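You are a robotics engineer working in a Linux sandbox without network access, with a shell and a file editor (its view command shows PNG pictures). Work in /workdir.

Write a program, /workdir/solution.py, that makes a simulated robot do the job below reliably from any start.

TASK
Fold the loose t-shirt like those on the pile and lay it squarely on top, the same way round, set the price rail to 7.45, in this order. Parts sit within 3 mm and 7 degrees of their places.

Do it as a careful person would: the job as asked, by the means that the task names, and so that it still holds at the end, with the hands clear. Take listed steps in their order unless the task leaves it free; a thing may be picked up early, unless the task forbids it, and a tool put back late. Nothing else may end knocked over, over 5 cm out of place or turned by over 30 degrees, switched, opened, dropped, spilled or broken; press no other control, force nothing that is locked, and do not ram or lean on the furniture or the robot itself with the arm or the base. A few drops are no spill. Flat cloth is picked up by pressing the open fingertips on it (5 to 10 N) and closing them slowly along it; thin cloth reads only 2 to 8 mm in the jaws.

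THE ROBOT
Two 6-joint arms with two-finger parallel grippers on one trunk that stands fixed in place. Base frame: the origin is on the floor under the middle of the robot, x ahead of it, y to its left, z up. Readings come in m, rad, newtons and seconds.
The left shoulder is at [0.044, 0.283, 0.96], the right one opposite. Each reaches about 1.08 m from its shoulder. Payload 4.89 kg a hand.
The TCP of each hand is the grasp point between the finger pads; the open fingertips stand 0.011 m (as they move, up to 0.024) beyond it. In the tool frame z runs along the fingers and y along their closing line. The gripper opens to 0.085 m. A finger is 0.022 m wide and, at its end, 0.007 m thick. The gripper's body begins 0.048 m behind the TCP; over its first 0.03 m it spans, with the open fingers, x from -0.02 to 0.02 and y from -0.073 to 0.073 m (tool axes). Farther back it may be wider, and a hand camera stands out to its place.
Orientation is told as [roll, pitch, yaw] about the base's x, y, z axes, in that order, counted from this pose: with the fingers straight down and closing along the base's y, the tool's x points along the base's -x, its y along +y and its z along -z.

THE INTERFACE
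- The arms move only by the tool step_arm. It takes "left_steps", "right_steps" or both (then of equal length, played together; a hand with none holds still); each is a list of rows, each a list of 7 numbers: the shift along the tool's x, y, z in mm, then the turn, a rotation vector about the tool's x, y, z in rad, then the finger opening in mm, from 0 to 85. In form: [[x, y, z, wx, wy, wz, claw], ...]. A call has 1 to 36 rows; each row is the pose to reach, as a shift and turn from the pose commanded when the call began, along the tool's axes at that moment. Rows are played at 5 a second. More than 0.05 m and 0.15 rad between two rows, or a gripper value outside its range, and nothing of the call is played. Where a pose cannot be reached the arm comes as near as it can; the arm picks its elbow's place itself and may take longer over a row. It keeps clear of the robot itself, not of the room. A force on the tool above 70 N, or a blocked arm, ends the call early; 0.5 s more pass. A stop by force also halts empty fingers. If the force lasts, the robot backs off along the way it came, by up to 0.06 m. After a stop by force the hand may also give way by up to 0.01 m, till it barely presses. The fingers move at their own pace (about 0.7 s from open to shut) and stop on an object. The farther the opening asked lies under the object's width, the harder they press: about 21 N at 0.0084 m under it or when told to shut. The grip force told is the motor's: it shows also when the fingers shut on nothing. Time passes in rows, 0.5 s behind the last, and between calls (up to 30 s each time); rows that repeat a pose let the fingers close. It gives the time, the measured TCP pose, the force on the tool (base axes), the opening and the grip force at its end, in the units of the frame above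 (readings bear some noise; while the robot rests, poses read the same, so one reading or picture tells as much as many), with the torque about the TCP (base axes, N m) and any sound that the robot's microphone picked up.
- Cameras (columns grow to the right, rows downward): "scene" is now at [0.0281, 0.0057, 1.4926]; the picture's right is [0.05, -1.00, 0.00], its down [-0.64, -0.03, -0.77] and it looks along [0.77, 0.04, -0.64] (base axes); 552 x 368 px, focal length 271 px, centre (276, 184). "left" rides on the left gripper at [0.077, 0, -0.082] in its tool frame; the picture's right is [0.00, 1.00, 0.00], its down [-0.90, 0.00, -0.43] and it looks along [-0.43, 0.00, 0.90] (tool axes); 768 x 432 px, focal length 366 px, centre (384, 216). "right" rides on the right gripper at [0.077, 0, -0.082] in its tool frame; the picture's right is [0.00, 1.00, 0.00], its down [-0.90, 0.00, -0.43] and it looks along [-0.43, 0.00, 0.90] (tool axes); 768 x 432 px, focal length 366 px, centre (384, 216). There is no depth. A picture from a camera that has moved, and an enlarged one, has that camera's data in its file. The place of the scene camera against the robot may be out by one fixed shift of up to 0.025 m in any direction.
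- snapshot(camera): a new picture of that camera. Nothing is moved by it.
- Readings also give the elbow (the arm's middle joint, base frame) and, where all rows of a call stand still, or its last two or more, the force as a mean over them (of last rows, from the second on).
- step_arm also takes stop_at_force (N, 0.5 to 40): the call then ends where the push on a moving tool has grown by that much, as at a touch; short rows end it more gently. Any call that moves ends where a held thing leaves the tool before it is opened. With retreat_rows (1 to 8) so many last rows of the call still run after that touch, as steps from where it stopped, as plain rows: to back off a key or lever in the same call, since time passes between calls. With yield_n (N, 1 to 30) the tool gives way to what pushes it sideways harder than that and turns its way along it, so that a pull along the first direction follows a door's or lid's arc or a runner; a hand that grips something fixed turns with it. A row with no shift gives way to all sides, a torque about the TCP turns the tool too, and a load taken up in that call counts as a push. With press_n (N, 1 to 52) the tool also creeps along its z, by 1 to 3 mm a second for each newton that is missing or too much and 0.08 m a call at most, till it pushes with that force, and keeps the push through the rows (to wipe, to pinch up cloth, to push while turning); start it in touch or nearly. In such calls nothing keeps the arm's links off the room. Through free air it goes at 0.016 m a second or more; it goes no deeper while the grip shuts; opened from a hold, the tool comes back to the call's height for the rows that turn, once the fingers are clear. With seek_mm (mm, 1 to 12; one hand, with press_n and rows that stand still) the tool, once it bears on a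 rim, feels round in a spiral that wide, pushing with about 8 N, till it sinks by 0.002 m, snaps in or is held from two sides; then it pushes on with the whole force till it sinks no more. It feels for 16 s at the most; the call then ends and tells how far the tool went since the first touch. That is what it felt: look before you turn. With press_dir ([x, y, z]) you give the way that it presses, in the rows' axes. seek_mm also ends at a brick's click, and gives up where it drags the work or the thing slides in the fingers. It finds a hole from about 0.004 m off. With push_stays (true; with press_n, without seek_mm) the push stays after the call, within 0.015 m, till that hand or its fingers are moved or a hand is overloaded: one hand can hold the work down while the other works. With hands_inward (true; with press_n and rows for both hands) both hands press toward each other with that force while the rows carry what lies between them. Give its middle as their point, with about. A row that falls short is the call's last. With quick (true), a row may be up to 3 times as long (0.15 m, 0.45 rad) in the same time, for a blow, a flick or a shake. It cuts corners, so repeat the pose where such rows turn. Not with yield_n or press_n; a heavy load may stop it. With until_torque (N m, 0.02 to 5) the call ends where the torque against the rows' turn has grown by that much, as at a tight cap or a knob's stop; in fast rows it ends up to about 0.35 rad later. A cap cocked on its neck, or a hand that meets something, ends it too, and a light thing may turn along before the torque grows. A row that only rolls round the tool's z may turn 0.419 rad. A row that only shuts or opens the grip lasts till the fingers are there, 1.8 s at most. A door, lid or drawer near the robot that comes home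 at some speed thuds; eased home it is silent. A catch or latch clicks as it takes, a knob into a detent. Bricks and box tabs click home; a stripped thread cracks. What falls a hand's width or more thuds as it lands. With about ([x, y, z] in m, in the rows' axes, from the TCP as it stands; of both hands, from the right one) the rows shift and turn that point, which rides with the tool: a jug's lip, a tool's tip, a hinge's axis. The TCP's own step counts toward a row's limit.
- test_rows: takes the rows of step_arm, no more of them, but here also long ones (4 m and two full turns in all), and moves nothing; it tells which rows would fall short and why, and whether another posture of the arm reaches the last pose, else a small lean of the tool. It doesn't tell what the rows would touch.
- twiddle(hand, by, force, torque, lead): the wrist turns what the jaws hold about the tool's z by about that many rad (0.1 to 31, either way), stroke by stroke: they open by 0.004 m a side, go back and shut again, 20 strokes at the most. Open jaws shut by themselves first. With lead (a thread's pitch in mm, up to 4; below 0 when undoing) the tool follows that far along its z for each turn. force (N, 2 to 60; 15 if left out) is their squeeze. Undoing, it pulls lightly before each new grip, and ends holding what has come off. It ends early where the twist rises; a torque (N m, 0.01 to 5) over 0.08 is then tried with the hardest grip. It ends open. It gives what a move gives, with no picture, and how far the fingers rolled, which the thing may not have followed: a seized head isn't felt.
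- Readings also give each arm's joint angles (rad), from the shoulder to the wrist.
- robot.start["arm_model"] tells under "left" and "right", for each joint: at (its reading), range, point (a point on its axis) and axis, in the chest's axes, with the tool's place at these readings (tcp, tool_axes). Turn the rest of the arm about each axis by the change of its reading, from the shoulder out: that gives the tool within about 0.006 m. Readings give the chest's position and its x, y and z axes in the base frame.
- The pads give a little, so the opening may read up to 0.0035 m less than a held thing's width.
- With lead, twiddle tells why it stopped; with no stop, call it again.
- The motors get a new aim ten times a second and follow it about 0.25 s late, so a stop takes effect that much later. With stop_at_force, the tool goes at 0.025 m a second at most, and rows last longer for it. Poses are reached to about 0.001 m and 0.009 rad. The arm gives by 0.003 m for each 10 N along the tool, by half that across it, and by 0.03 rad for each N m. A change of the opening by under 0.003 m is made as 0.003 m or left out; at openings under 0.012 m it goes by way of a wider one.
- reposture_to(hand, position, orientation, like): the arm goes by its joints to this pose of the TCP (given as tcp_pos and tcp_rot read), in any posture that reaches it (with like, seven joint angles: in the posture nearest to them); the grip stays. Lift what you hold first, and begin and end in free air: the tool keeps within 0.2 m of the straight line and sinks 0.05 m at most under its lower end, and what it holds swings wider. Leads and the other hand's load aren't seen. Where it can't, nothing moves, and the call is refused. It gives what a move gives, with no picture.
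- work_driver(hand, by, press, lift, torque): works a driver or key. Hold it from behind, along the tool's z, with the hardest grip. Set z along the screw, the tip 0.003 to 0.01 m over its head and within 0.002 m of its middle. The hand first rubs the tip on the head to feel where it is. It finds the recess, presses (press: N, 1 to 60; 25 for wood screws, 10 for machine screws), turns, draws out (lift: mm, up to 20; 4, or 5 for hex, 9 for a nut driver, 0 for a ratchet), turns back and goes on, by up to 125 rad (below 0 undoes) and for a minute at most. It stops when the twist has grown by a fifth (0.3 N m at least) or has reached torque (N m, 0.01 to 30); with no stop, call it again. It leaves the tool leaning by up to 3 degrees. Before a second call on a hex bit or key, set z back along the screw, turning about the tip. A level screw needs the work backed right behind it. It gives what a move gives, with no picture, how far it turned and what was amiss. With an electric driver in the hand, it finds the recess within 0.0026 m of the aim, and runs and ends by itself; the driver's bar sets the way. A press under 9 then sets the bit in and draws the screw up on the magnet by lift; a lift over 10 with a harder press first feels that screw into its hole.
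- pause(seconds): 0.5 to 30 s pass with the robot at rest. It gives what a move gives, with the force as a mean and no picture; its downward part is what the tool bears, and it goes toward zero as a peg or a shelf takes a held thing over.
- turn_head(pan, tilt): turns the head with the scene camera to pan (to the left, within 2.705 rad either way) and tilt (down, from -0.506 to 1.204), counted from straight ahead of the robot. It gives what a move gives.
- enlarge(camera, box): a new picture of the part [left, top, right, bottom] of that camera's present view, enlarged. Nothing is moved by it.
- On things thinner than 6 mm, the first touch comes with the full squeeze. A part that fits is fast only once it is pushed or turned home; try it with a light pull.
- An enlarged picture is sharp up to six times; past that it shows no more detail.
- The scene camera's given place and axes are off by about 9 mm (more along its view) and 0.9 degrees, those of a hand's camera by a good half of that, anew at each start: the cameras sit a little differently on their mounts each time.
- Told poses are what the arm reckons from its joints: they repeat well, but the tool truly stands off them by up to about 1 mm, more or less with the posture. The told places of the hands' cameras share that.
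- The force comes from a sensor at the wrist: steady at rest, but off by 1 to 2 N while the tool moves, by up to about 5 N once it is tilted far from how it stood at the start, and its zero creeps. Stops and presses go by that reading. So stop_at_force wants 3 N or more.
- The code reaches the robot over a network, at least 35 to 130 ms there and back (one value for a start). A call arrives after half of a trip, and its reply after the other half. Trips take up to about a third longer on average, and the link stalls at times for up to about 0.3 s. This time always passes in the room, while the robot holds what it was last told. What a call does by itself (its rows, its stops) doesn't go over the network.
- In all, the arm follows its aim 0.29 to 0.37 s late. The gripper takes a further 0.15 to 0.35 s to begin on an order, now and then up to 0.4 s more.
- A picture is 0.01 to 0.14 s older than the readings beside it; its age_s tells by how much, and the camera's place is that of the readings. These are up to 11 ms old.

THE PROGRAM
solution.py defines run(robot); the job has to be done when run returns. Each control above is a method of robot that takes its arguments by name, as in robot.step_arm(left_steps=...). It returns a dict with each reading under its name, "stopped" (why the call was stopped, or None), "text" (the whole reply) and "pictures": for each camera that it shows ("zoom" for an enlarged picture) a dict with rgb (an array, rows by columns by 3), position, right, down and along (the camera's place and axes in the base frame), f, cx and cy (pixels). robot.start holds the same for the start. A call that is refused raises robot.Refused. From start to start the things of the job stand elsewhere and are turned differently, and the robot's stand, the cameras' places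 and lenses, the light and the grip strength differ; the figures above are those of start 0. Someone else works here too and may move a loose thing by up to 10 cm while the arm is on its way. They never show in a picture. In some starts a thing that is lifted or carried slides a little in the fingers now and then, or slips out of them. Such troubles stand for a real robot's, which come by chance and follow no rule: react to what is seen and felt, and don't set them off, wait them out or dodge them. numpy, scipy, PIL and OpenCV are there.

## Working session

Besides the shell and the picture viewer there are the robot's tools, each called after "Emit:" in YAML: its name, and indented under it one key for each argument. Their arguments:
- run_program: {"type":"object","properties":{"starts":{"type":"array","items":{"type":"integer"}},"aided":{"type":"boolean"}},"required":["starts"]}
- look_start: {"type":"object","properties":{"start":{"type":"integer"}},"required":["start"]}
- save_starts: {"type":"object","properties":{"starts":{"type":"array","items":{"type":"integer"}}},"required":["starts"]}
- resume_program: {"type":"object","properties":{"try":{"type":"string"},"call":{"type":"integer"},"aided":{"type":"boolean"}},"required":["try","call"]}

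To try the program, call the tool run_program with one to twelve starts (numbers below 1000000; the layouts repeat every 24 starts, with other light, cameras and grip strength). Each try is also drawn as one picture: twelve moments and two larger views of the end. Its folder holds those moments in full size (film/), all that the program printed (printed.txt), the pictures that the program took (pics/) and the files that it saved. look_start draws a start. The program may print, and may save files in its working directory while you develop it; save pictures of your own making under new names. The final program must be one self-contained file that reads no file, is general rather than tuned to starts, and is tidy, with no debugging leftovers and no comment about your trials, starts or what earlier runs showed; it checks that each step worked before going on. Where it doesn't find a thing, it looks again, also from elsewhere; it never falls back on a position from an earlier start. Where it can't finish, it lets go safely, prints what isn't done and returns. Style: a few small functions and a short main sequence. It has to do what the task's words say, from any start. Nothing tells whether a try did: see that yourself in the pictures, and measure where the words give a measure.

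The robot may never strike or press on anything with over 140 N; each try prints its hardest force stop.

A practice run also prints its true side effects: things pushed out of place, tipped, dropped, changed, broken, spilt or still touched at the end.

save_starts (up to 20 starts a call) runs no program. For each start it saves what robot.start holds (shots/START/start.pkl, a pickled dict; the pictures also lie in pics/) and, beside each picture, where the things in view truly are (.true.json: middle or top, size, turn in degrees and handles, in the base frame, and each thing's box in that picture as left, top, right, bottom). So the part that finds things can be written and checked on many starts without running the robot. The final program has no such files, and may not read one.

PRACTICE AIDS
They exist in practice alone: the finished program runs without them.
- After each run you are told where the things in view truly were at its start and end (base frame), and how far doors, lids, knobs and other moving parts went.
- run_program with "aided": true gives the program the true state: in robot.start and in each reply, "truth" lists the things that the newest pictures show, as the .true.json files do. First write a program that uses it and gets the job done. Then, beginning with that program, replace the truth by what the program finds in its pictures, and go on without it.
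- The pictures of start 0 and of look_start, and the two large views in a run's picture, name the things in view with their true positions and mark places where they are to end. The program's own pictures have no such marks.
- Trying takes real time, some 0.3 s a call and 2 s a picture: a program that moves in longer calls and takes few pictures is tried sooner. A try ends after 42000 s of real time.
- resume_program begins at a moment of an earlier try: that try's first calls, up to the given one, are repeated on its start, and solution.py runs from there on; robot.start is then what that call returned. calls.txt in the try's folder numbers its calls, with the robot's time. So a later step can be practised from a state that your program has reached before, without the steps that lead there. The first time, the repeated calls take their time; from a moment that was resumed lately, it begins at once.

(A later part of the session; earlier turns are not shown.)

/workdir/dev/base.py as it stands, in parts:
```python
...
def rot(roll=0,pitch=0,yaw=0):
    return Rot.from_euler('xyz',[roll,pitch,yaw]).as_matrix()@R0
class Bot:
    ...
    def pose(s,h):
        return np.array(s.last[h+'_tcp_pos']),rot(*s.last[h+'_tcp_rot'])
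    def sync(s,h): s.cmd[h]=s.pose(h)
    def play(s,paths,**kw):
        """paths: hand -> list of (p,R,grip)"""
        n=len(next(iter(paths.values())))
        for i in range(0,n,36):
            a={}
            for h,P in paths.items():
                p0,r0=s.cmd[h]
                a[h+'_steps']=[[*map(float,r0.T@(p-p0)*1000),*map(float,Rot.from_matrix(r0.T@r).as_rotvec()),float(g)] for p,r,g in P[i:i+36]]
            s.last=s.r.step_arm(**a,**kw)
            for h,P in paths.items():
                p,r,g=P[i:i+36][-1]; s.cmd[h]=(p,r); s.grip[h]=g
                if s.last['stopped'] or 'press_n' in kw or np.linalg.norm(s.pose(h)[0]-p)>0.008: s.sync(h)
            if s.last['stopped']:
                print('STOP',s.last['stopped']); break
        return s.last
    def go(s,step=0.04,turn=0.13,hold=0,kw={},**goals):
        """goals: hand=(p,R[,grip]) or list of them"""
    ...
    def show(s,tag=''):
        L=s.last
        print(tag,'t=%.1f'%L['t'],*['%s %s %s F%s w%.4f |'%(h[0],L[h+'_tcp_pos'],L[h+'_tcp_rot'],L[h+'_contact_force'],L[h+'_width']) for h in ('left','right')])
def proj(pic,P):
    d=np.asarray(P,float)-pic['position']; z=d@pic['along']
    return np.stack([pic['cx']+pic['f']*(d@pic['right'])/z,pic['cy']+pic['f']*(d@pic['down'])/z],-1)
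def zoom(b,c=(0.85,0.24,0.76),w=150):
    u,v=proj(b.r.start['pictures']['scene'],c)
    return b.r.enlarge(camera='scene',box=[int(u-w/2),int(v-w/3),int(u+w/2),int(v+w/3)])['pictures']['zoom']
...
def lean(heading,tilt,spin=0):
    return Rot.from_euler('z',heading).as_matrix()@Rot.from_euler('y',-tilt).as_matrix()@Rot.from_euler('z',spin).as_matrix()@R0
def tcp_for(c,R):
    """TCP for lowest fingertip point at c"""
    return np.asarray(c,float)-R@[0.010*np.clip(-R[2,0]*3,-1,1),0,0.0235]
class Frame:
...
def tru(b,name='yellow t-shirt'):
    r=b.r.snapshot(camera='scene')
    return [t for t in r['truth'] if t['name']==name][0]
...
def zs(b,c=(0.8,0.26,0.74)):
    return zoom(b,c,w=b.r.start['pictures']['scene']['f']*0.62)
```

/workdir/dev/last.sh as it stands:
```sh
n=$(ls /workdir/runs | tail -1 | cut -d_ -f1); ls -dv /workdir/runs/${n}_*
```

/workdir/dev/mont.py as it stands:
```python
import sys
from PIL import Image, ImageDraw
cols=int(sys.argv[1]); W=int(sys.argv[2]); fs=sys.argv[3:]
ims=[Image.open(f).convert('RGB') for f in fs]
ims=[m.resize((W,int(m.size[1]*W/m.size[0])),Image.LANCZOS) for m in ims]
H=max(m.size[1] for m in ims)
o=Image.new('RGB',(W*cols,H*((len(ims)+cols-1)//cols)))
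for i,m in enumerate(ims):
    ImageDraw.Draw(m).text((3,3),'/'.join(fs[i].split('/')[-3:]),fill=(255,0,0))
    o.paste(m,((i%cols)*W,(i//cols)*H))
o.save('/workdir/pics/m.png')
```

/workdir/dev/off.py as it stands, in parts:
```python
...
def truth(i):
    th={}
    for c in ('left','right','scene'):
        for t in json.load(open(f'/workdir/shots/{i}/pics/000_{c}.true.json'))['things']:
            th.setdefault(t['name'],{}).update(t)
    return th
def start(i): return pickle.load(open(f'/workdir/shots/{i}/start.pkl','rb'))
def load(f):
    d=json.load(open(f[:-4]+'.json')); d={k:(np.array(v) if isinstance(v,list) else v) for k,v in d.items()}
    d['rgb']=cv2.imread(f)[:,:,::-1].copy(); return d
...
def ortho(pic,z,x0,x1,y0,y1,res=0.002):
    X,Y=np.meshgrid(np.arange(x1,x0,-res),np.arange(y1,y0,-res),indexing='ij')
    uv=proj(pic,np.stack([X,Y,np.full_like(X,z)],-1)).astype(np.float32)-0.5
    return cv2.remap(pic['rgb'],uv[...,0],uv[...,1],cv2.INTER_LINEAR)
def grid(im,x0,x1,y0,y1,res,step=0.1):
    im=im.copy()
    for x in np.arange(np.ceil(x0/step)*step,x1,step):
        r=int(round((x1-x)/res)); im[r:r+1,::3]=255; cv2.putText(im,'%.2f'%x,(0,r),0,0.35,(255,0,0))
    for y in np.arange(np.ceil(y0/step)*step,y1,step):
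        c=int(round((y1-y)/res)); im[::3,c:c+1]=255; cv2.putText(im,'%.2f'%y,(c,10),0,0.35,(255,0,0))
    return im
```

```bash
cd /workdir; cat runs/011_start0/calls.txt | cut -c1-260 | head -60; cat runs/011_start0/printed.txt | cut -c1-300 | head -30; ls runs/011_start0/pics runs/011_start0/film; cat dev/e5.py
```

```text
1 0.1 s snapshot
2 4.0 s step_arm
3 6.3 s step_arm
4 10.2 s step_arm
5 13.2 s step_arm
6 17.1 s step_arm
7 17.2 s enlarge
8 17.3 s snapshot
9 21.4 s step_arm
10 24.3 s step_arm
11 25.4 s step_arm
12 28.7 s step_arm
13 28.8 s enlarge
14 28.9 s snapshot
15 33.4 s step_arm
16 35.7 s step_arm
shut [0.0035, 0.0035]
slid [1.04421704 0.17809704 0.74      ] [1.047, 0.176, 0.742] [0.60455093 0.32900083 0.74      ] [0.612, 0.338, 0.742]
shut [0.0, 0.0]
Traceback (most recent call last):
  File "solution.py", line 206, in run
    package(b,['pinch','faces'][v%2],[0.03,0.0,0.015][v//2])
    ~~~~~~~^^^^^^^^^^^^^^^^^^^^^^^^^^^^^^^^^^^^^^^^^^^^^^^^^
  File "solution.py", line 185, in package
    side_fold(b,S,1,wipe=wipe); away(b); zs(b)
    ~~~~~~~~~^^^^^^^^^^^^^^^^^
  File "solution.py", line 141, in side_fold
    b.play(P)
    ~~~~~~^^^
  File "solution.py", line 23, in play
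    s.last=s.r.step_arm(**a,**kw)
           ~~~~~~~~~~~~^^^^^^^^^^
Refused: row 1 steps farther than a row can; nothing moved
runs/011_start0/film:
00_0s.png
01_0s.png
02_0s.png
03_6s.png
04_13s.png
05_17s.png
06_17s.png
07_24s.png
08_29s.png
09_36s.png
10_36s.png
11_36s.png

runs/011_start0/pics:
000_left.json
000_left.png
000_right.json
000_right.png
000_scene.json
000_scene.png
001_scene.json
001_scene.png
009_zoom.json
009_zoom.png
010_scene.json
010_scene.png
016_zoom.json
016_zoom.png
017_scene.json
017_scene.png
d=np.radians
def sleeve(b,S,s,fr,fold,extra):
    cuff=np.array([-0.52,0.854]); nrm=np.array([*(cuff[0]*S.u+s*cuff[1]*S.v),0])
    g=np.array([0.340,0.259])*(1-fr)+np.array([0.249,0.204])*fr-cuff*0.009
    c=S(g[0],s*g[1]); hd=S.a+s*d(31); t0=least_tilt('left',c,hd)
    pinch3(b,{'left':(c,lean(hd,t0),44,-nrm*0.022)})
    g=g-cuff*0.022; dd=g[1]-fold; P=[]; N=16
    t1=least_tilt('left',S(g[0],s*(fold-dd)),S.a-s*d(31))
    for i in range(1,N+1):
        th=np.pi*i/N; R=lean(S.a+s*d(31)*np.cos(th),t0+(t1-t0)*i/N)
        P.append((tcp_for(S(g[0],s*(fold+dd*np.cos(th)+extra*i/N),0.85*dd*np.sin(th)+0.002+0.012*i/N),R),R,0))
    b.play({'left':P}); release(b,['left'])
def hem(b,S,s,corner,fold,hgt):
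    arm=S(0.263,s*(2*fold-0.1665))[:2]; e=arm-corner; e/=np.linalg.norm(e); n=s*np.array([-e[1],e[0]])
    hd=np.arctan2(e[1],e[0]); hd=S.a+0.6*(hd-S.a); e=np.array([np.cos(hd),np.sin(hd)]); n=s*np.array([-e[1],e[0]])
    c=np.array([*(corner+0.012*e-0.010*n),TABLE])
    pinch3(b,{'left':(c,lean(hd,0),44,-0.022*np.array([*n,0]))})
    c0=c-0.022*np.array([*n,0]); c1=S(0.012,s*(2*fold-0.1345+0.006)); P=[]; N=10
    for i in range(1,N+1):
        th=np.pi*i/N; w=(1-np.cos(th))/2; R=lean(hd+(S.a-hd)*min(1,2*i/N),0)
        q=c0+(c1-c0)*w; q[:2]+=S.u*((c1-c0)[:2]@S.u)*(min(1,1.5*i/N)-w)
        P.append((tcp_for(q+[0,0,hgt*np.sin(th)+0.002+0.012*i/N],R),R,0))
    b.play({'left':P}); release(b,['left'])
def halve(b,S,edge,yc,over,uh):
    G={h:(S(0.010,s*0.06),lean(S.a-s*d(90),d(25),0 if s>0 else -np.pi+1e-3),48,0.024*np.array([*S.u,0])) for h,s in (('left',1),('right',-1))}
    b.go(right=([0.55,0.0,0.95],lean(d(-45),0)),left=([0.62,0.45,0.95],lean(d(-45),0)))
    pinch3(b,G)
    uf=(uh+0.02)/2; g=0.034; L=uf-g
    F=Frame((edge-over-uf,yc),0)
    def both(u,hh,fr=F):
        o={}
        for h,s in (('left',1),('right',-1)):
            R=lean(fr.a-s*d(90),d(25),0 if s>0 else -np.pi+1e-3); o[h]=(tcp_for(fr(u,s*0.06,hh),R),R,0)
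        return o
    a0=d(35); K=[both(g+0.004,0.03,S)]
    b.go(step=0.015,**{h:[K[0][h],both(uf-L*np.cos(a0),L*np.sin(a0))[h]] for h in G})
    zs(b)
    N=20; K=[]
    for i in range(1,N+1):
        th=a0+(np.pi-a0)*i/N
        K.append(both(uf-L*np.cos(th)-0.02*i/N,L*np.sin(th)*(1-0.15*min(1,i/8))+0.022*i/N))
    b.play({h:[k[h] for k in K] for h in G}); release(b,G)
    return F
def place(b,edge,yc,over,pile):
    Rg=lean(0,d(80),np.pi/2); tip=np.array([edge-0.006,yc,0.747])
    b.go(right=[([0.5,0.1,0.95],lean(0,d(20),0)),([0.48,yc,0.82],lean(0,d(60),np.pi/2),45),(tip-Rg[:,2]*0.08,Rg)],left=[([0.62,0.62,1.0],rot(),44),(None,None),(None,None)])
    zs(b)
    b.go(step=0.015,right=(tip-Rg[:,2]*0.0235,Rg)); b.go(right=(None,None,0),hold=2); print('grip',b.last['right_width'])
    p=b.cmd['right'][0]
    b.go(step=0.02,right=[(p+[0.02,0,0.08],lean(0,d(50),np.pi/2)),([edge+0.06,yc-0.02,1.04],lean(0,d(0),np.pi/2))])
    zs(b)
    b.go(step=0.02,right=[([edge+0.08,yc-0.15,1.04],lean(0,0,0)),([edge+0.1,yc-0.3,1.04],lean(0,0,-np.pi/2))])
    P=Frame(pile['centre'],d(pile['yaw']+90)); top=0.042; L=0.235-(over-0.006); K=[]
    def at(u,hh,t):
        R=lean(P.a,d(t),-np.pi/2); return (P(u,0,hh)-0.0235*R[:,2],R)
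    b.go(step=0.025,right=at(0.105,top+L+0.03,60),hold=2); b.show('over'); zs(b,pile['centre'])
    b.go(step=0.012,right=[at(0.10,top+L-0.02,60),at(0.115-L,top+0.018,45)],hold=1); zs(b,pile['centre'])
    p,R=b.cmd['right']; b.go(right=(None,None,22),hold=1); b.go(step=0.01,right=(p-0.05*R[:,2]-0.02*np.array([*P.u,0]),R))
    b.go(right=([0.62,-0.5,1.05],rot()),step=0.049); zoom(b,pile['centre'],w=b.r.start['pictures']['scene']['f']*0.33)
V=[(0.35,0.006,0.045),(0.35,0.0,0.06),(0.25,0.006,0.045),(0.25,0.0,0.035)]
def run(robot):
    b=Bot(robot); T=time.time(); fr,extra,hgt=V[variant(robot)%4]; fold=0.092
    b.go(right=([0.6,-0.5,1.05],rot()),left=([0.62,0.62,1.0],rot(),44))
    S=tframe(tru(b)); pile=dict(centre=[0.948,-0.196,0.771],yaw=-59)
    for s in (-1,1):
        sleeve(b,S,s,fr,fold,extra); clear(b); zs(b); t=tru(b)
        hem(b,S,s,np.array(t['own_corners'][(s+1)//2][:2]),fold,hgt); clear(b); zs(b)
    halve(b,S,0.597,0.22,0.035,0.425)
    place(b,0.597,0.22,0.035,pile)
    print(tru(b),time.time()-T)
```

```bash
cd /workdir; python3 dev/mont.py 2 700 runs/011_start0/pics/016_zoom.png runs/011_start0/film/11_36s.png runs/011_start0/pics/009_zoom.png start0/pics/000_scene.png
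```

```text
(no output)
```

View /workdir/pics/m.png

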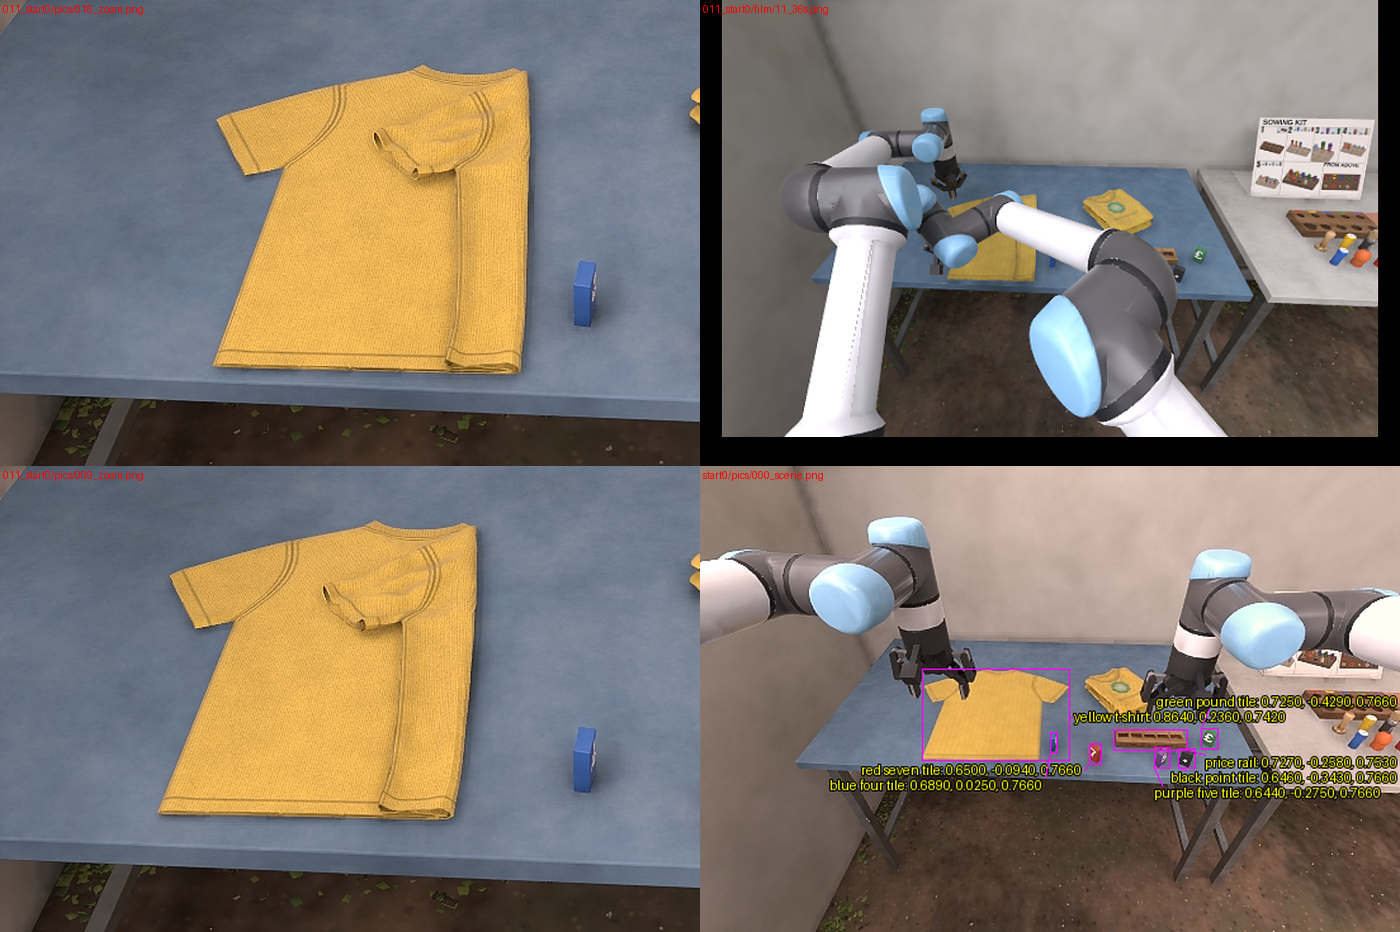

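```bash
cd /workdir; for s in 0 24 48 72; do echo == $s; cut -c1-40 runs/010_start$s/calls.txt | tr '\n' ';' | cut -c1-2000 | tail -c 700; echo; ls runs/010_start$s/pics | grep zoom.png | tr '\n' ' '; done
python3 - <<'E'
import sys; sys.path.insert(0,'dev')
from off import *
for i in range(24):
    T=truth(i); p=[t for n,t in T.items() if 'folded' in n][0]; s=T['yellow t-shirt']
    c=np.array(p['centre'][:2]); a=np.radians(p['yaw']+90); u=np.array([np.cos(a),np.sin(a)]); v=np.array([-u[1],u[0]])
    R=np.array([0.06,-0.42]);L=np.array([0.06,0.42])
    f=lambda uu,vv,B:np.linalg.norm(c+u*uu*0.1145+v*vv*0.0945-B)
    oc=np.array(s['own_corners'])
    print(i,c,'%4.0f'%np.degrees(a),'R: FL %.2f FR %.2f NL %.2f NR %.2f | L: NL %.2f FL %.2f NR %.2f'%(f(1,1,R),f(1,-1,R),f(-1,1,R),f(-1,-1,R),f(-1,1,L),f(1,1,L),f(-1,-1,L)),'hemL',oc[1][:2],'neck',s['neck'][:2])
E
```

```text
== 0
 s enlarge;16 39.8 s step_arm;17 42.0 s step_arm;18 45.9 s step_arm;19 48.2 s step_arm;20 52.2 s step_arm;21 52.3 s enlarge;22 52.4 s snapshot;23 56.0 s step_arm;24 58.2 s step_arm;25 60.9 s step_arm;26 63.2 s step_arm;27 65.7 s step_arm;28 65.8 s enlarge;29 69.1 s step_arm;30 71.6 s step_arm;31 74.5 s step_arm;32 79.4 s step_arm;33 79.5 s enlarge;34 84.2 s step_arm;35 86.5 s step_arm;36 93.2 s step_arm;37 93.3 s enlarge;38 94.8 s step_arm;39 97.3 s step_arm;40 101.5 s step_arm;41 101.6 s enlarge;42 107.5 s step_arm;43 111.4 s step_arm;44 111.5 s enlarge;45 117.6 s step_arm;46 117.7 s enlarge;47 119.2 s step_arm;48 121.3 s step_arm;49 124.0 s step_arm;50 124.1 s enlarge;51 124.2 s snapshot;

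010_zoom.png 019_zoom.png 027_zoom.png 036_zoom.png 043_zoom.png 049_zoom.png 054_zoom.png 058_zoom.png 061_zoom.png 066_zoom.png == 24
.6 s enlarge;16 38.8 s step_arm;17 41.1 s step_arm;18 45.2 s step_arm;19 47.6 s step_arm;20 50.9 s step_arm;21 51.0 s enlarge;22 51.1 s snapshot;23 53.9 s step_arm;24 56.2 s step_arm;25 59.0 s step_arm;26 61.1 s step_arm;27 63.5 s step_arm;28 63.6 s enlarge;29 66.9 s step_arm;30 69.5 s step_arm;31 72.5 s step_arm;32 77.8 s step_arm;33 77.9 s enlarge;34 82.6 s step_arm;35 85.0 s step_arm;36 91.7 s step_arm;37 91.8 s enlarge;38 93.4 s step_arm;39 95.3 s step_arm;40 99.5 s step_arm;41 99.6 s enlarge;42 105.6 s step_arm;43 109.6 s step_arm;44 109.7 s enlarge;45 115.8 s step_arm;46 115.9 s enlarge;47 117.5 s step_arm;48 119.6 s step_arm;49 122.5 s step_arm;50 122.6 s enlarge;51 122.7 s snapshot;

010_zoom.png 019_zoom.png 028_zoom.png 037_zoom.png 044_zoom.png 050_zoom.png 055_zoom.png 059_zoom.png 062_zoom.png 067_zoom.png == 48
s enlarge;16 39.5 s step_arm;17 42.0 s step_arm;18 45.9 s step_arm;19 48.0 s step_arm;20 51.8 s step_arm;21 51.9 s enlarge;22 52.0 s snapshot;23 55.0 s step_arm;24 58.0 s step_arm;25 60.7 s step_arm;26 62.9 s step_arm;27 66.1 s step_arm;28 66.2 s enlarge;29 69.7 s step_arm;30 73.2 s step_arm;31 75.6 s step_arm;32 80.5 s step_arm;33 80.6 s enlarge;34 86.2 s step_arm;35 88.7 s step_arm;36 96.4 s step_arm;37 96.5 s enlarge;38 98.0 s step_arm;39 100.2 s step_arm;40 104.3 s step_arm;41 104.4 s enlarge;42 110.4 s step_arm;43 114.3 s step_arm;44 114.4 s enlarge;45 120.6 s step_arm;46 120.6 s enlarge;47 122.2 s step_arm;48 124.4 s step_arm;49 127.1 s step_arm;50 127.2 s enlarge;51 127.2 s snapshot;

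010_zoom.png 019_zoom.png 028_zoom.png 037_zoom.png 044_zoom.png 050_zoom.png 055_zoom.png 059_zoom.png 062_zoom.png 067_zoom.png == 72
 s enlarge;16 40.0 s step_arm;17 42.8 s step_arm;18 46.7 s step_arm;19 49.0 s step_arm;20 52.9 s step_arm;21 53.0 s enlarge;22 53.0 s snapshot;23 55.9 s step_arm;24 59.3 s step_arm;25 62.8 s step_arm;26 65.2 s step_arm;27 67.7 s step_arm;28 67.7 s enlarge;29 71.9 s step_arm;30 75.2 s step_arm;31 77.5 s step_arm;32 82.3 s step_arm;33 82.4 s enlarge;34 87.2 s step_arm;35 89.5 s step_arm;36 96.2 s step_arm;37 96.3 s enlarge;38 97.8 s step_arm;39 99.6 s step_arm;40 103.9 s step_arm;41 104.0 s enlarge;42 109.9 s step_arm;43 113.8 s step_arm;44 113.8 s enlarge;45 119.9 s step_arm;46 120.0 s enlarge;47 121.6 s step_arm;48 123.7 s step_arm;49 126.4 s step_arm;50 126.5 s enlarge;51 126.5 s snapshot;

010_zoom.png 019_zoom.png 027_zoom.png 036_zoom.png 043_zoom.png 049_zoom.png 054_zoom.png 058_zoom.png 061_zoom.png 066_zoom.png Traceback (most recent call last):
  File "<stdin>", line 4, in <module>
IndexError: list index out of range
```

```bash
cd /workdir; python3 - <<'E'
import sys; sys.path.insert(0,'dev')
from off import *
for i in range(24):
    T=truth(i); ps=[t for n,t in T.items() if 'folded' in n]; s=T['yellow t-shirt']
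    oc=np.array(s['own_corners'])
    if not ps: print(i,list(T)); continue
    p=ps[0]
    c=np.array(p['centre'][:2]); a=np.radians(p['yaw']+90); u=np.array([np.cos(a),np.sin(a)]); v=np.array([-u[1],u[0]])
    R=np.array([0.06,-0.42]);L=np.array([0.06,0.42])
    f=lambda uu,vv,B:np.linalg.norm(c+u*uu*0.1145+v*vv*0.0945-B)
    print(i,c,'%4.0f'%np.degrees(a),'R: FL %.2f FR %.2f NL %.2f NR %.2f | L: NL %.2f FL %.2f NR %.2f'%(f(1,1,R),f(1,-1,R),f(-1,1,R),f(-1,-1,R),f(-1,1,L),f(1,1,L),f(-1,-1,L)),'hemL',oc[1][:2],'neck',s['neck'][:2])
E
python3 dev/mont.py 2 600 runs/010_start0/pics/049_zoom.png runs/010_start24/pics/050_zoom.png runs/010_start48/pics/050_zoom.png runs/010_start72/pics/049_zoom.png
```

```text
0 ['yellow t-shirt', 'price rail', 'green pound tile', 'red seven tile', 'black point tile', 'blue four tile', 'purple five tile']
1 ['yellow t-shirt', 'price rail', 'green pound tile', 'red seven tile', 'black point tile', 'blue four tile', 'purple five tile']
2 ['yellow t-shirt', 'price rail', 'green pound tile', 'red seven tile', 'black point tile', 'blue four tile', 'purple five tile']
3 ['yellow t-shirt', 'price rail', 'green pound tile', 'red seven tile', 'black point tile', 'blue four tile', 'purple five tile']
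4 ['yellow t-shirt', 'price rail', 'green pound tile', 'red seven tile', 'black point tile', 'blue four tile', 'purple five tile']
5 [ 0.948 -0.241]    4 R: FL 1.03 FR 1.01 NL 0.81 NR 0.78 | L: NL 0.96 FL 1.14 NR 1.09 hemL [0.672 0.424] neck [1.097, 0.238]
6 ['yellow t-shirt', 'price rail', 'green pound tile', 'red seven tile', 'black point tile', 'blue four tile', 'purple five tile']
7 [ 0.92 -0.1 ]   -6 R: FL 1.06 FR 0.99 NL 0.87 NR 0.77 | L: NL 0.86 FL 1.08 NR 0.95 hemL [0.66  0.507] neck [1.09, 0.331]
8 [ 0.914 -0.281]   12 R: FL 0.98 FR 0.99 NL 0.75 NR 0.76 | L: NL 0.96 FL 1.11 NR 1.12 hemL [0.632 0.41 ] neck [1.073, 0.261]
9 ['yellow t-shirt', 'price rail', 'green pound tile', 'red seven tile', 'black point tile', 'blue four tile', 'purple five tile']
10 ['yellow t-shirt', 'price rail', 'green pound tile', 'red seven tile', 'black point tile', 'blue four tile', 'purple five tile']
11 ['yellow t-shirt', 'price rail', 'green pound tile', 'red seven tile', 'black point tile', 'blue four tile', 'purple five tile']
12 ['yellow t-shirt', 'price rail', 'green pound tile', 'red seven tile', 'black point tile', 'blue four tile', 'purple five tile']
13 ['yellow t-shirt', 'price rail', 'green pound tile', 'red seven tile', 'black point tile', 'blue four tile', 'purple five tile']
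14 ['yellow t-shirt', 'price rail', 'green pound tile', 'red seven tile', 'black point tile', 'blue four tile', 'purple five tile']
15 [ 0.923 -0.108]    1 R: FL 1.06 FR 1.00 NL 0.85 NR 0.78 | L: NL 0.86 FL 1.07 NR 0.98 hemL [0.643 0.476] neck [1.077, 0.31]
16 ['yellow t-shirt', 'price rail', 'green pound tile', 'red seven tile', 'black point tile', 'blue four tile', 'purple five tile']
17 ['yellow t-shirt', 'price rail', 'green pound tile', 'red seven tile', 'black point tile', 'blue four tile', 'purple five tile']
18 [ 0.967 -0.267]  -34 R: FL 1.07 FR 0.95 NL 0.91 NR 0.77 | L: NL 1.02 FL 1.25 NR 1.03 hemL [0.661 0.462] neck [1.079, 0.259]
19 ['yellow t-shirt', 'price rail', 'green pound tile', 'red seven tile', 'black point tile', 'blue four tile', 'purple five tile']
20 ['yellow t-shirt', 'price rail', 'green pound tile', 'red seven tile', 'black point tile', 'blue four tile', 'purple five tile']
21 [ 0.896 -0.158]   -7 R: FL 1.02 FR 0.95 NL 0.82 NR 0.73 | L: NL 0.87 FL 1.08 NR 0.97 hemL [0.654 0.484] neck [1.088, 0.318]
22 [ 0.897 -0.325]   -3 R: FL 0.97 FR 0.95 NL 0.75 NR 0.72 | L: NL 0.97 FL 1.16 NR 1.10 hemL [0.655 0.385] neck [1.101, 0.255]
23 ['yellow t-shirt', 'price rail', 'green pound tile', 'red seven tile', 'black point tile', 'blue four tile', 'purple five tile']
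```

View /workdir/pics/m.png

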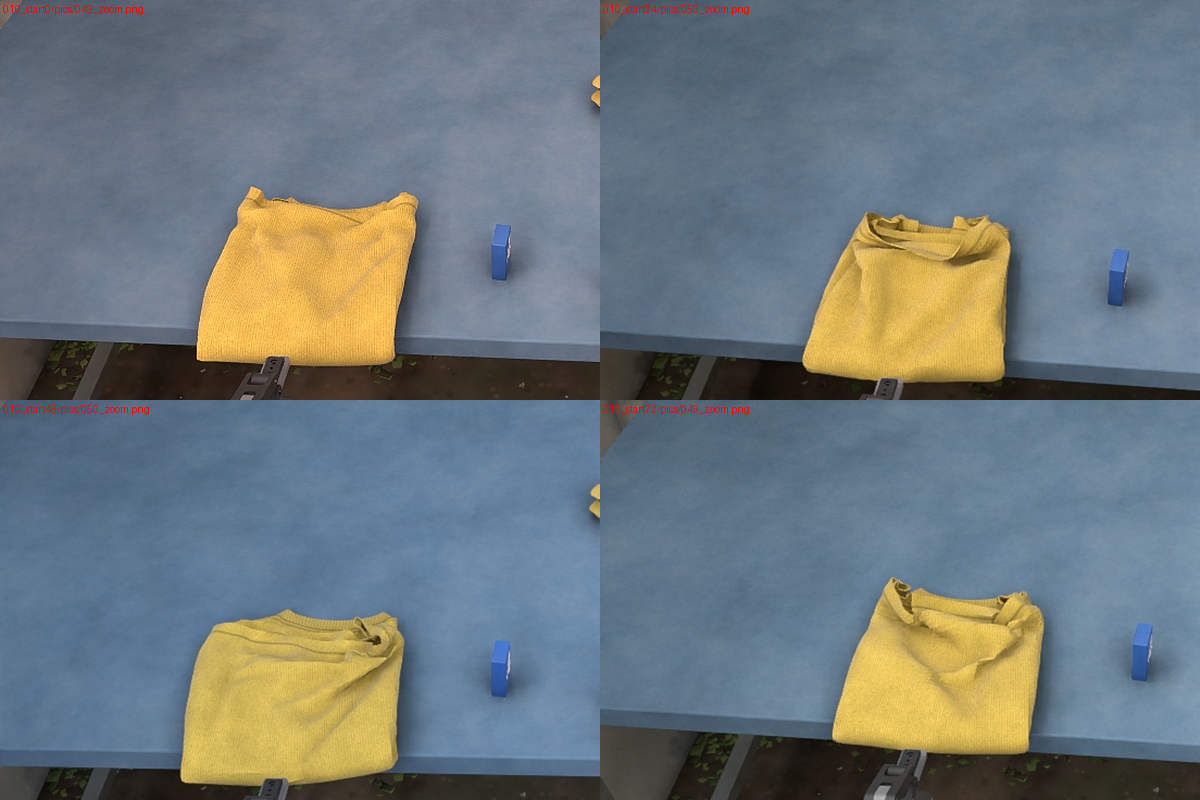

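```bash
cd /workdir; python3 - <<'E'
s=open('dev/base.py').read()
s=s.replace('''        n=len(next(iter(paths.values())))
        for i in range(0,n,36):''','''        k=max(max(np.linalg.norm(P[0][0]-s.cmd[h][0])/0.048,Rot.from_matrix(s.cmd[h][1].T@P[0][1]).magnitude()/0.145) for h,P in paths.items())
        if k>1:
            print('lead-in %.1f'%k); k=int(np.ceil(k))
            paths={h:[(s.cmd[h][0]+(P[0][0]-s.cmd[h][0])*i/k,s.cmd[h][1]@Rot.from_rotvec(Rot.from_matrix(s.cmd[h][1].T@P[0][1]).as_rotvec()*i/k).as_matrix(),P[0][2]) for i in range(1,k)]+P for h,P in paths.items()}
        n=len(next(iter(paths.values())))
        for i in range(0,n,36):''')
s=s.replace('''                if s.last['stopped'] or 'press_n' in kw or np.linalg.norm(s.pose(h)[0]-p)>0.008: s.sync(h)''','''                e=np.linalg.norm(s.pose(h)[0]-p)
                if e>0.008 and not kw: print('SHORT',h,p.round(3),s.pose(h)[0],s.last['text'][:200])
                if s.last['stopped'] or 'press_n' in kw or e>0.008: s.sync(h)''')
s=s.replace('''def zoom(b,c=(0.85,0.24,0.76),w=150):
    u,v=proj(b.r.start['pictures']['scene'],c)''','''def scene(b):
    if not hasattr(b,'sc'): b.sc=b.r.start.get('pictures',{}).get('scene') or b.r.snapshot(camera='scene')['pictures']['scene']
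    return b.sc
def zoom(b,c=(0.85,0.24,0.76),w=0.55):
    u,v=proj(scene(b),c); w=w*scene(b)['f']''')
s=s.replace("return zoom(b,c,w=b.r.start['pictures']['scene']['f']*0.62)","return zoom(b,c,w=0.62)")
open('dev/base.py','w').write(s)
E
cat > dev/e7.py <<'E'
d=np.radians
def e2(a): return np.array([np.cos(a),np.sin(a),0])
def run(robot):
    b=Bot(robot); pile=dict(centre=[0.948,-0.196,0.771],yaw=-59)
    corner=np.array([0.562,0.128,0.747]); hd=d(40); D=0.297; g=0.032
    Rg=lean(hd,d(80),np.pi/2); tip=corner+e2(hd)*g
    b.go(right=[([0.5,0.05,0.95],lean(0,d(20),0)),([0.49,0.06,0.82],lean(hd,d(60),np.pi/2),45),(tip-Rg[:,2]*0.08,Rg)],left=[([0.62,0.62,1.0],rot(),44),(None,None),(None,None)])
    b.go(step=0.015,right=(tip-Rg[:,2]*0.0235,Rg)); b.go(right=(None,None,0),hold=2); print('grip',b.last['right_width'])
    zs(b,(0.68,0.2,0.74))
    p=b.cmd['right'][0]
    b.go(step=0.02,right=[(p+e2(hd)*0.02+[0,0,0.08],lean(hd,d(50),np.pi/2)),(p+e2(hd)*0.12+[0,0,0.36],lean(hd,0,np.pi/2))])
    zs(b,(0.68,0.2,0.92))
    P=Frame(pile['centre'],d(pile['yaw']+90)); h2=P.a-d(40); top=0.042; L=D-g
    b.go(step=0.02,right=[([0.72,0.0,1.11],lean(d(15),0,0)),([0.8,-0.15,1.11],lean(h2,0,-np.pi/2))])
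    zs(b,(0.8,-0.15,0.95))
    NL=P(-0.1145,0.0945,top)
    def at(r,hh,t):
        R=lean(h2,d(t),-np.pi/2); return (NL+e2(h2)*r+[0,0,hh]-0.0235*R[:,2],R)
    b.go(step=0.02,right=at(D-0.005,L+0.03,65),hold=2); b.show('over'); zoom(b,pile['centre'])
    b.go(step=0.012,right=[at(D-0.01,L-0.02,60),at(D-0.14,L-0.14,30)]); zoom(b,pile['centre'])
    b.go(step=0.012,right=[at(g,0.018,45)],hold=1); zoom(b,pile['centre'],0.4)
    p,R=b.cmd['right']; b.go(right=(None,None,22),hold=1); b.go(step=0.01,right=(p-0.05*R[:,2]-0.02*e2(h2),R))
    b.go(right=([0.62,-0.5,1.05],rot()),step=0.049); zoom(b,pile['centre'],w=0.33)
    print(tru(b))
E
cat dev/base.py dev/e7.py > solution.py
```

```text
(no output)
```

Emit:
resume_program:
  try: "010_start0"
  call: 35
  aided: true

```text
start 0: the program ran to its end; ended at 130 s after 20 calls; force stops 0; side effects: none; picture: runs/012_start0/film.png
truly, at the start (base frame, m): yellow t-shirt middle [0.864, 0.236, 0.742], its own corners (two of the hem, then the upper outer ends) [[0.639, 0.061, 0.742], [0.627, 0.394, 0.742], [0.97, 0.492, 0.743], [0.988, -0.012, 0.743]], the middle of its top edge [1.067, 0.243, 0.742], 100% lying open; price rail middle [0.727, -0.258, 0.753], turned -89.0 degrees; green pound tile middle [0.725, -0.429, 0.766], turned 48.0 degrees; red seven tile middle [0.65, -0.094, 0.766], turned -138.0 degrees; black point tile middle [0.646, -0.343, 0.766], turned -120.0 degrees; blue four tile middle [0.689, 0.025, 0.766], turned 173.0 degrees; purple five tile middle [0.644, -0.275, 0.766], turned 133.0 degrees
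truly, at the end (base frame, m): yellow t-shirt middle [0.954, -0.203, 0.793], its own corners (two of the hem, then the upper outer ends) [[0.994, -0.123, 0.788], [1.059, -0.234, 0.784], [1.114, -0.241, 0.744], [0.962, -0.248, 0.787]], the middle of its top edge [1.03, -0.15, 0.8], 31% lying open; price rail middle [0.727, -0.258, 0.753], turned -89.0 degrees; green pound tile middle [0.725, -0.429, 0.766], turned 48.0 degrees; red seven tile middle [0.65, -0.094, 0.766], turned -138.0 degrees; black point tile middle [0.646, -0.343, 0.766], turned -120.0 degrees; blue four tile middle [0.689, 0.025, 0.766], turned 173.0 degrees; purple five tile middle [0.644, -0.275, 0.766], turned 133.0 degrees
grip 0.0079
SHORT right [0.661 0.211 1.111] [0.6531 0.2059 1.0882] t: 102.6
left_tcp_pos: [0.6206, 0.62, 1.0004]
left_tcp_rot: [-0.002, -0.003, -0.003]
left_contact_force: [-0.5, 0.1, 0.3]
left_wrist_torque: [-0.01, -0.05, 0.01]
left_width: 0.0449
left_finger_force: 
over t=114.0 l [0.6206, 0.62, 1.0004] [-0.002, -0.003, -0.003] F[-0.3, 0.0, 0.3] w0.0449 | r [1.0677, -0.2171, 1.0873] [1.133, -0.004, -1.731] F[-2.2, 0.8, 1.5] w0.0068 |
{'name': 'yellow t-shirt', 'centre': [0.954, -0.203, 0.793], 'corners': [[0.974, -0.331, 0.75], [1.113, -0.26, 0.746], [0.991, -0.094, 0.794], [0.81, -0.162, 0.811]], 'top_z': 0.821, 'own_corners': [[0.994, -0.123, 0.788], [1.059, -0.234, 0.784], [1.114, -0.241, 0.744], [0.962, -0.248, 0.787]], 'lies_open': 0.31, 'neck': [1.03, -0.15, 0.8]}
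```

```bash
cd /workdir; python3 dev/mont.py 3 520 $(ls runs/012_start0/pics/*zoom.png | tail -7)
```

```text
(no output)
```

View /workdir/pics/m.png

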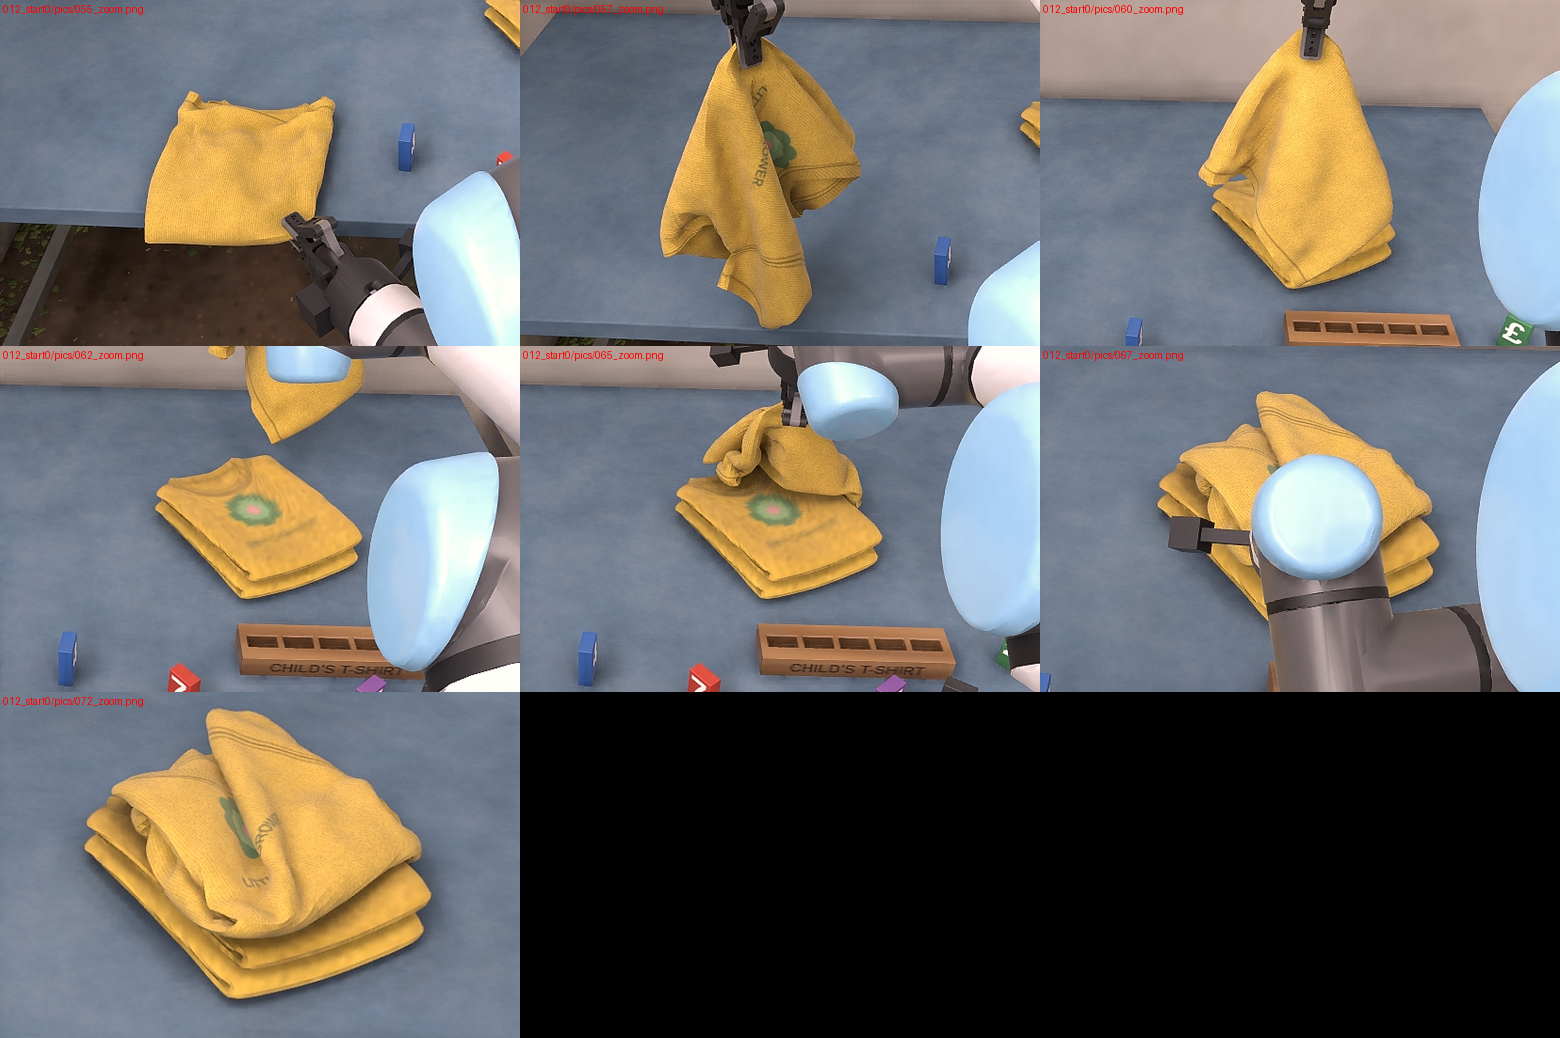

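```bash
cd /workdir; cat > dev/e8.py <<'E'
d=np.radians
def e2(a): return np.array([np.cos(a),np.sin(a),0])
def press(b,h,c0,y0,c1,y1,op=85,force=4,h0=0.02):
    R=rot(yaw=y0); z=np.array([0,0,0.011+h0])
    b.go(**{h:[(c0+z+[0,0,0.08],R,op),(c0+z,R)]})
    n=int(max(np.linalg.norm(c1-c0)/0.012,abs(y1-y0)/0.12))+1
    P=[(*b.cmd[h],op)]*5+[(c0+(c1-c0)*i/n+z,rot(yaw=y0+(y1-y0)*i/n),op) for i in range(1,n+1)]
    b.play({h:P},press_n=force); b.show('pressed')
    b.go(**{h:(b.cmd[h][0]+[0,0,0.1],None)})
def run(robot):
    b=Bot(robot); pile=dict(centre=[0.948,-0.196,0.771],yaw=-59)
    b.go(right=([0.6,-0.3,1.0],rot()),left=([0.68,0.22,0.9],rot()))
    press(b,'left',np.array([0.70,0.22,0.74]),0,np.array([0.80,0.22,0.74]),0)
    b.go(left=([0.7,0.5,1.0],rot(yaw=d(45))),step=0.049); zs(b)
    c=np.array(tru(b)['centre']); c[2]=0.74; print(c)
    press(b,'left',c,d(90),c,d(-90))
    b.go(left=([0.7,0.5,1.0],rot(yaw=d(-45))),step=0.049); zs(b); print(tru(b))
    P=Frame(pile['centre'],d(31)); R=lean(P.a,d(25))
    b.go(right=[(tcp_for(P(-0.135,0,0.1),R),R,0),(tcp_for(P(-0.135,0,0.005),R),R,0)])
    b.go(step=0.003,right=(tcp_for(P(-0.095,0,0.005),R),R),kw=dict(stop_at_force=10)); b.show('push')
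    b.go(right=[(tcp_for(P(-0.135,0,0.1),R),R,0),([0.6,-0.5,1.05],rot())]); zoom(b,pile['centre'],0.4)
    print([t for t in b.r.snapshot(camera='scene')['truth'] if 'folded' in t['name']])
E
cat dev/base.py dev/e8.py > solution.py
```

```text
(no output)
```

Emit:
resume_program:
  try: "010_start0"
  call: 35
  aided: true

```text
start 0: the program ran to its end; ended at 122 s after 19 calls; force stops 0; side effects: none; picture: runs/013_start0/film.png
truly, at the start (base frame, m): yellow t-shirt middle [0.864, 0.236, 0.742], its own corners (two of the hem, then the upper outer ends) [[0.639, 0.061, 0.742], [0.627, 0.394, 0.742], [0.97, 0.492, 0.743], [0.988, -0.012, 0.743]], the middle of its top edge [1.067, 0.243, 0.742], 100% lying open; price rail middle [0.727, -0.258, 0.753], turned -89.0 degrees; green pound tile middle [0.725, -0.429, 0.766], turned 48.0 degrees; red seven tile middle [0.65, -0.094, 0.766], turned -138.0 degrees; black point tile middle [0.646, -0.343, 0.766], turned -120.0 degrees; blue four tile middle [0.689, 0.025, 0.766], turned 173.0 degrees; purple five tile middle [0.644, -0.275, 0.766], turned 133.0 degrees
truly, at the end (base frame, m): yellow t-shirt middle [0.749, 0.209, 0.752], its own corners (two of the hem, then the upper outer ends) [[0.612, 0.245, 0.757], [0.665, 0.12, 0.748], [0.713, 0.227, 0.749], [0.743, 0.17, 0.753]], the middle of its top edge [0.645, 0.172, 0.742], 29% lying open; price rail middle [0.727, -0.258, 0.753], turned -89.0 degrees; green pound tile middle [0.725, -0.429, 0.766], turned 48.0 degrees; red seven tile middle [0.65, -0.094, 0.766], turned -138.0 degrees; black point tile middle [0.646, -0.343, 0.766], turned -120.0 degrees; blue four tile middle [0.689, 0.025, 0.766],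 turned 173.0 degrees; purple five tile middle [0.644, -0.275, 0.766], turned 133.0 degrees
pressed t=95.1 l [0.8002, 0.2203, 0.7585] [0.005, 0.005, 0.002] F[-2.1, 0.2, 3.8] w0.0851 | r [0.5984, -0.2988, 0.9998] [0.002, -0.003, -0.004] F[-0.2, 1.2, 0.2] w0.0297 |
[0.744 0.221 0.74 ]
pressed t=108.7 l [0.7441, 0.2215, 0.7605] [0.011, -0.003, -1.574] F[-0.2, 0.7, 3.8] w0.0851 | r [0.5986, -0.2995, 0.9998] [0.002, -0.002, -0.004] F[0.2, 0.3, 0.3] w0.0297 |
{'name': 'yellow t-shirt', 'centre': [0.749, 0.209, 0.752], 'corners': [[0.684, 0.089, 0.744], [0.871, 0.162, 0.758], [0.797, 0.328, 0.755], [0.611, 0.273, 0.752]], 'top_z': 0.777, 'own_corners': [[0.612, 0.245, 0.757], [0.665, 0.12, 0.748], [0.713, 0.227, 0.749], [0.743, 0.17, 0.753]], 'lies_open': 0.29, 'neck': [0.645, 0.172, 0.742]}
push t=118.6 l [0.7015, 0.4993, 0.9992] [0.0, 0.004, -0.787] F[-0.5, 0.3, -0.1] w0.0851 | r [0.8646, -0.2449, 0.7714] [0.002, -0.438, 0.541] F[-1.0, 0.1, -0.5] w0.0000 |
[]
```

```bash
cd /workdir; python3 dev/mont.py 3 520 $(ls $(bash dev/last.sh)/pics/*zoom.png | tail -3)
```

```text
(no output)
```

View /workdir/pics/m.png

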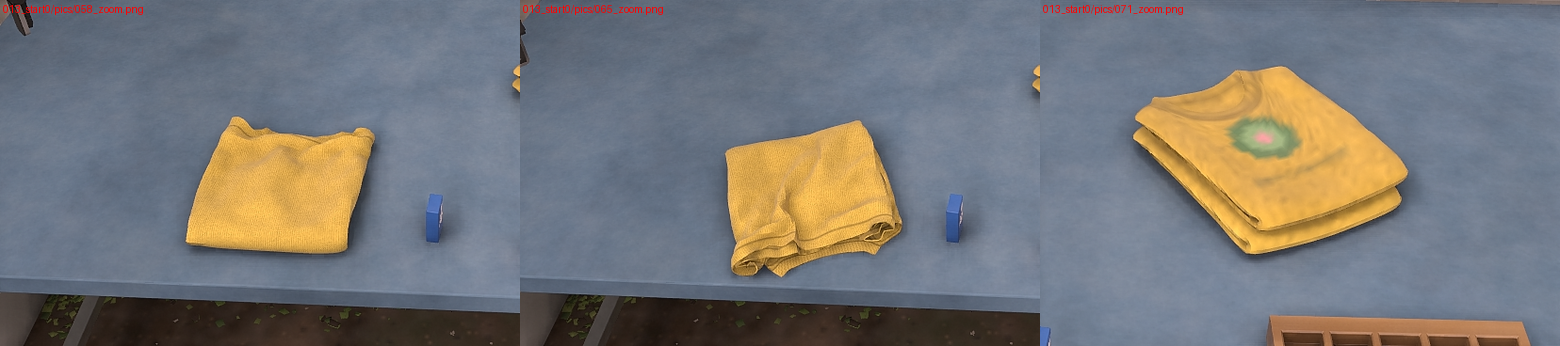

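```bash
cd /workdir; python3 - <<'E'
import sys,glob; sys.path.insert(0,'dev')
from off import *
a=load('runs/012_start0/pics/062_zoom.png'); b=load('runs/013_start0/pics/071_zoom.png')
o=[grid(ortho(p,0.78,0.75,1.15,-0.4,0.0,0.0008),0.75,1.15,-0.4,0.0,0.0008,0.05) for p in (a,b)]
cv2.imwrite('pics/m.png',np.hstack(o)[:,:,::-1])
T=truth(5); print([t for n,t in T.items() if 'folded' in n])
print(open('shots/5/pics/000_scene.true.json').read()[:1500])
E
```

```text
[{'name': 'folded yellow t-shirt', 'centre': [0.948, -0.241, 0.75], 'size': [0.189, 0.229, 0.021], 'yaw': -86.0, 'tilt': 0, 'foot_top_z': [0.738, 0.762], 'box': [310, 152, 359, 182]}]
{"time_s": 0.0, "things": [{"name": "yellow t-shirt", "centre": [0.894, 0.246, 0.742], "corners": [[0.998, -0.01, 0.743], [1.02, 0.487, 0.743], [0.672, 0.424, 0.742], [0.656, 0.091, 0.742]], "top_z": 0.75, "own_corners": [[0.656, 0.091, 0.742], [0.672, 0.424, 0.742], [1.02, 0.487, 0.743], [0.998, -0.01, 0.743]], "lies_open": 1.0, "neck": [1.097, 0.238, 0.742], "box": [166, 143, 282, 213]}, {"name": "price rail", "centre": [0.722, -0.24, 0.753], "size": [0.2, 0.052, 0.026], "yaw": -89.0, "tilt": 0, "foot_top_z": [0.74, 0.766], "box": [315, 192, 370, 206]}, {"name": "green pound tile", "centre": [0.655, -0.205, 0.766], "size": [0.03, 0.015, 0.052], "yaw": 78.0, "tilt": 0, "foot_top_z": [0.74, 0.792], "box": [331, 203, 341, 216]}, {"name": "red seven tile", "centre": [0.765, -0.02, 0.766], "size": [0.03, 0.015, 0.052], "yaw": 93.0, "tilt": 0, "foot_top_z": [0.74, 0.792], "box": [280, 182, 288, 194]}, {"name": "black point tile", "centre": [0.754, -0.419, 0.766], "size": [0.03, 0.015, 0.052], "yaw": -49.0, "tilt": 0, "foot_top_z": [0.74, 0.792], "box": [381, 184, 392, 197]}, {"name": "blue four tile", "centre": [0.757, -0.069, 0.766],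 "size": [0.03, 0.015, 0.052], "yaw": -74.0, "tilt": 0, "foot_top_z": [0.74, 0.792], "box": [293, 183, 302, 196]}, {"name": "purple five tile", "centre": [0.693, -0.374, 0.766], "size": [0.03, 0.015, 0.052], "yaw": 58.0, "tilt": 0, "foot_top_z": [0.74, 0.792], "box": [373, 195, 386, 210]}, {"name": "folded yellow t-shirt", "centre": [0.948, -0.249, 0
```

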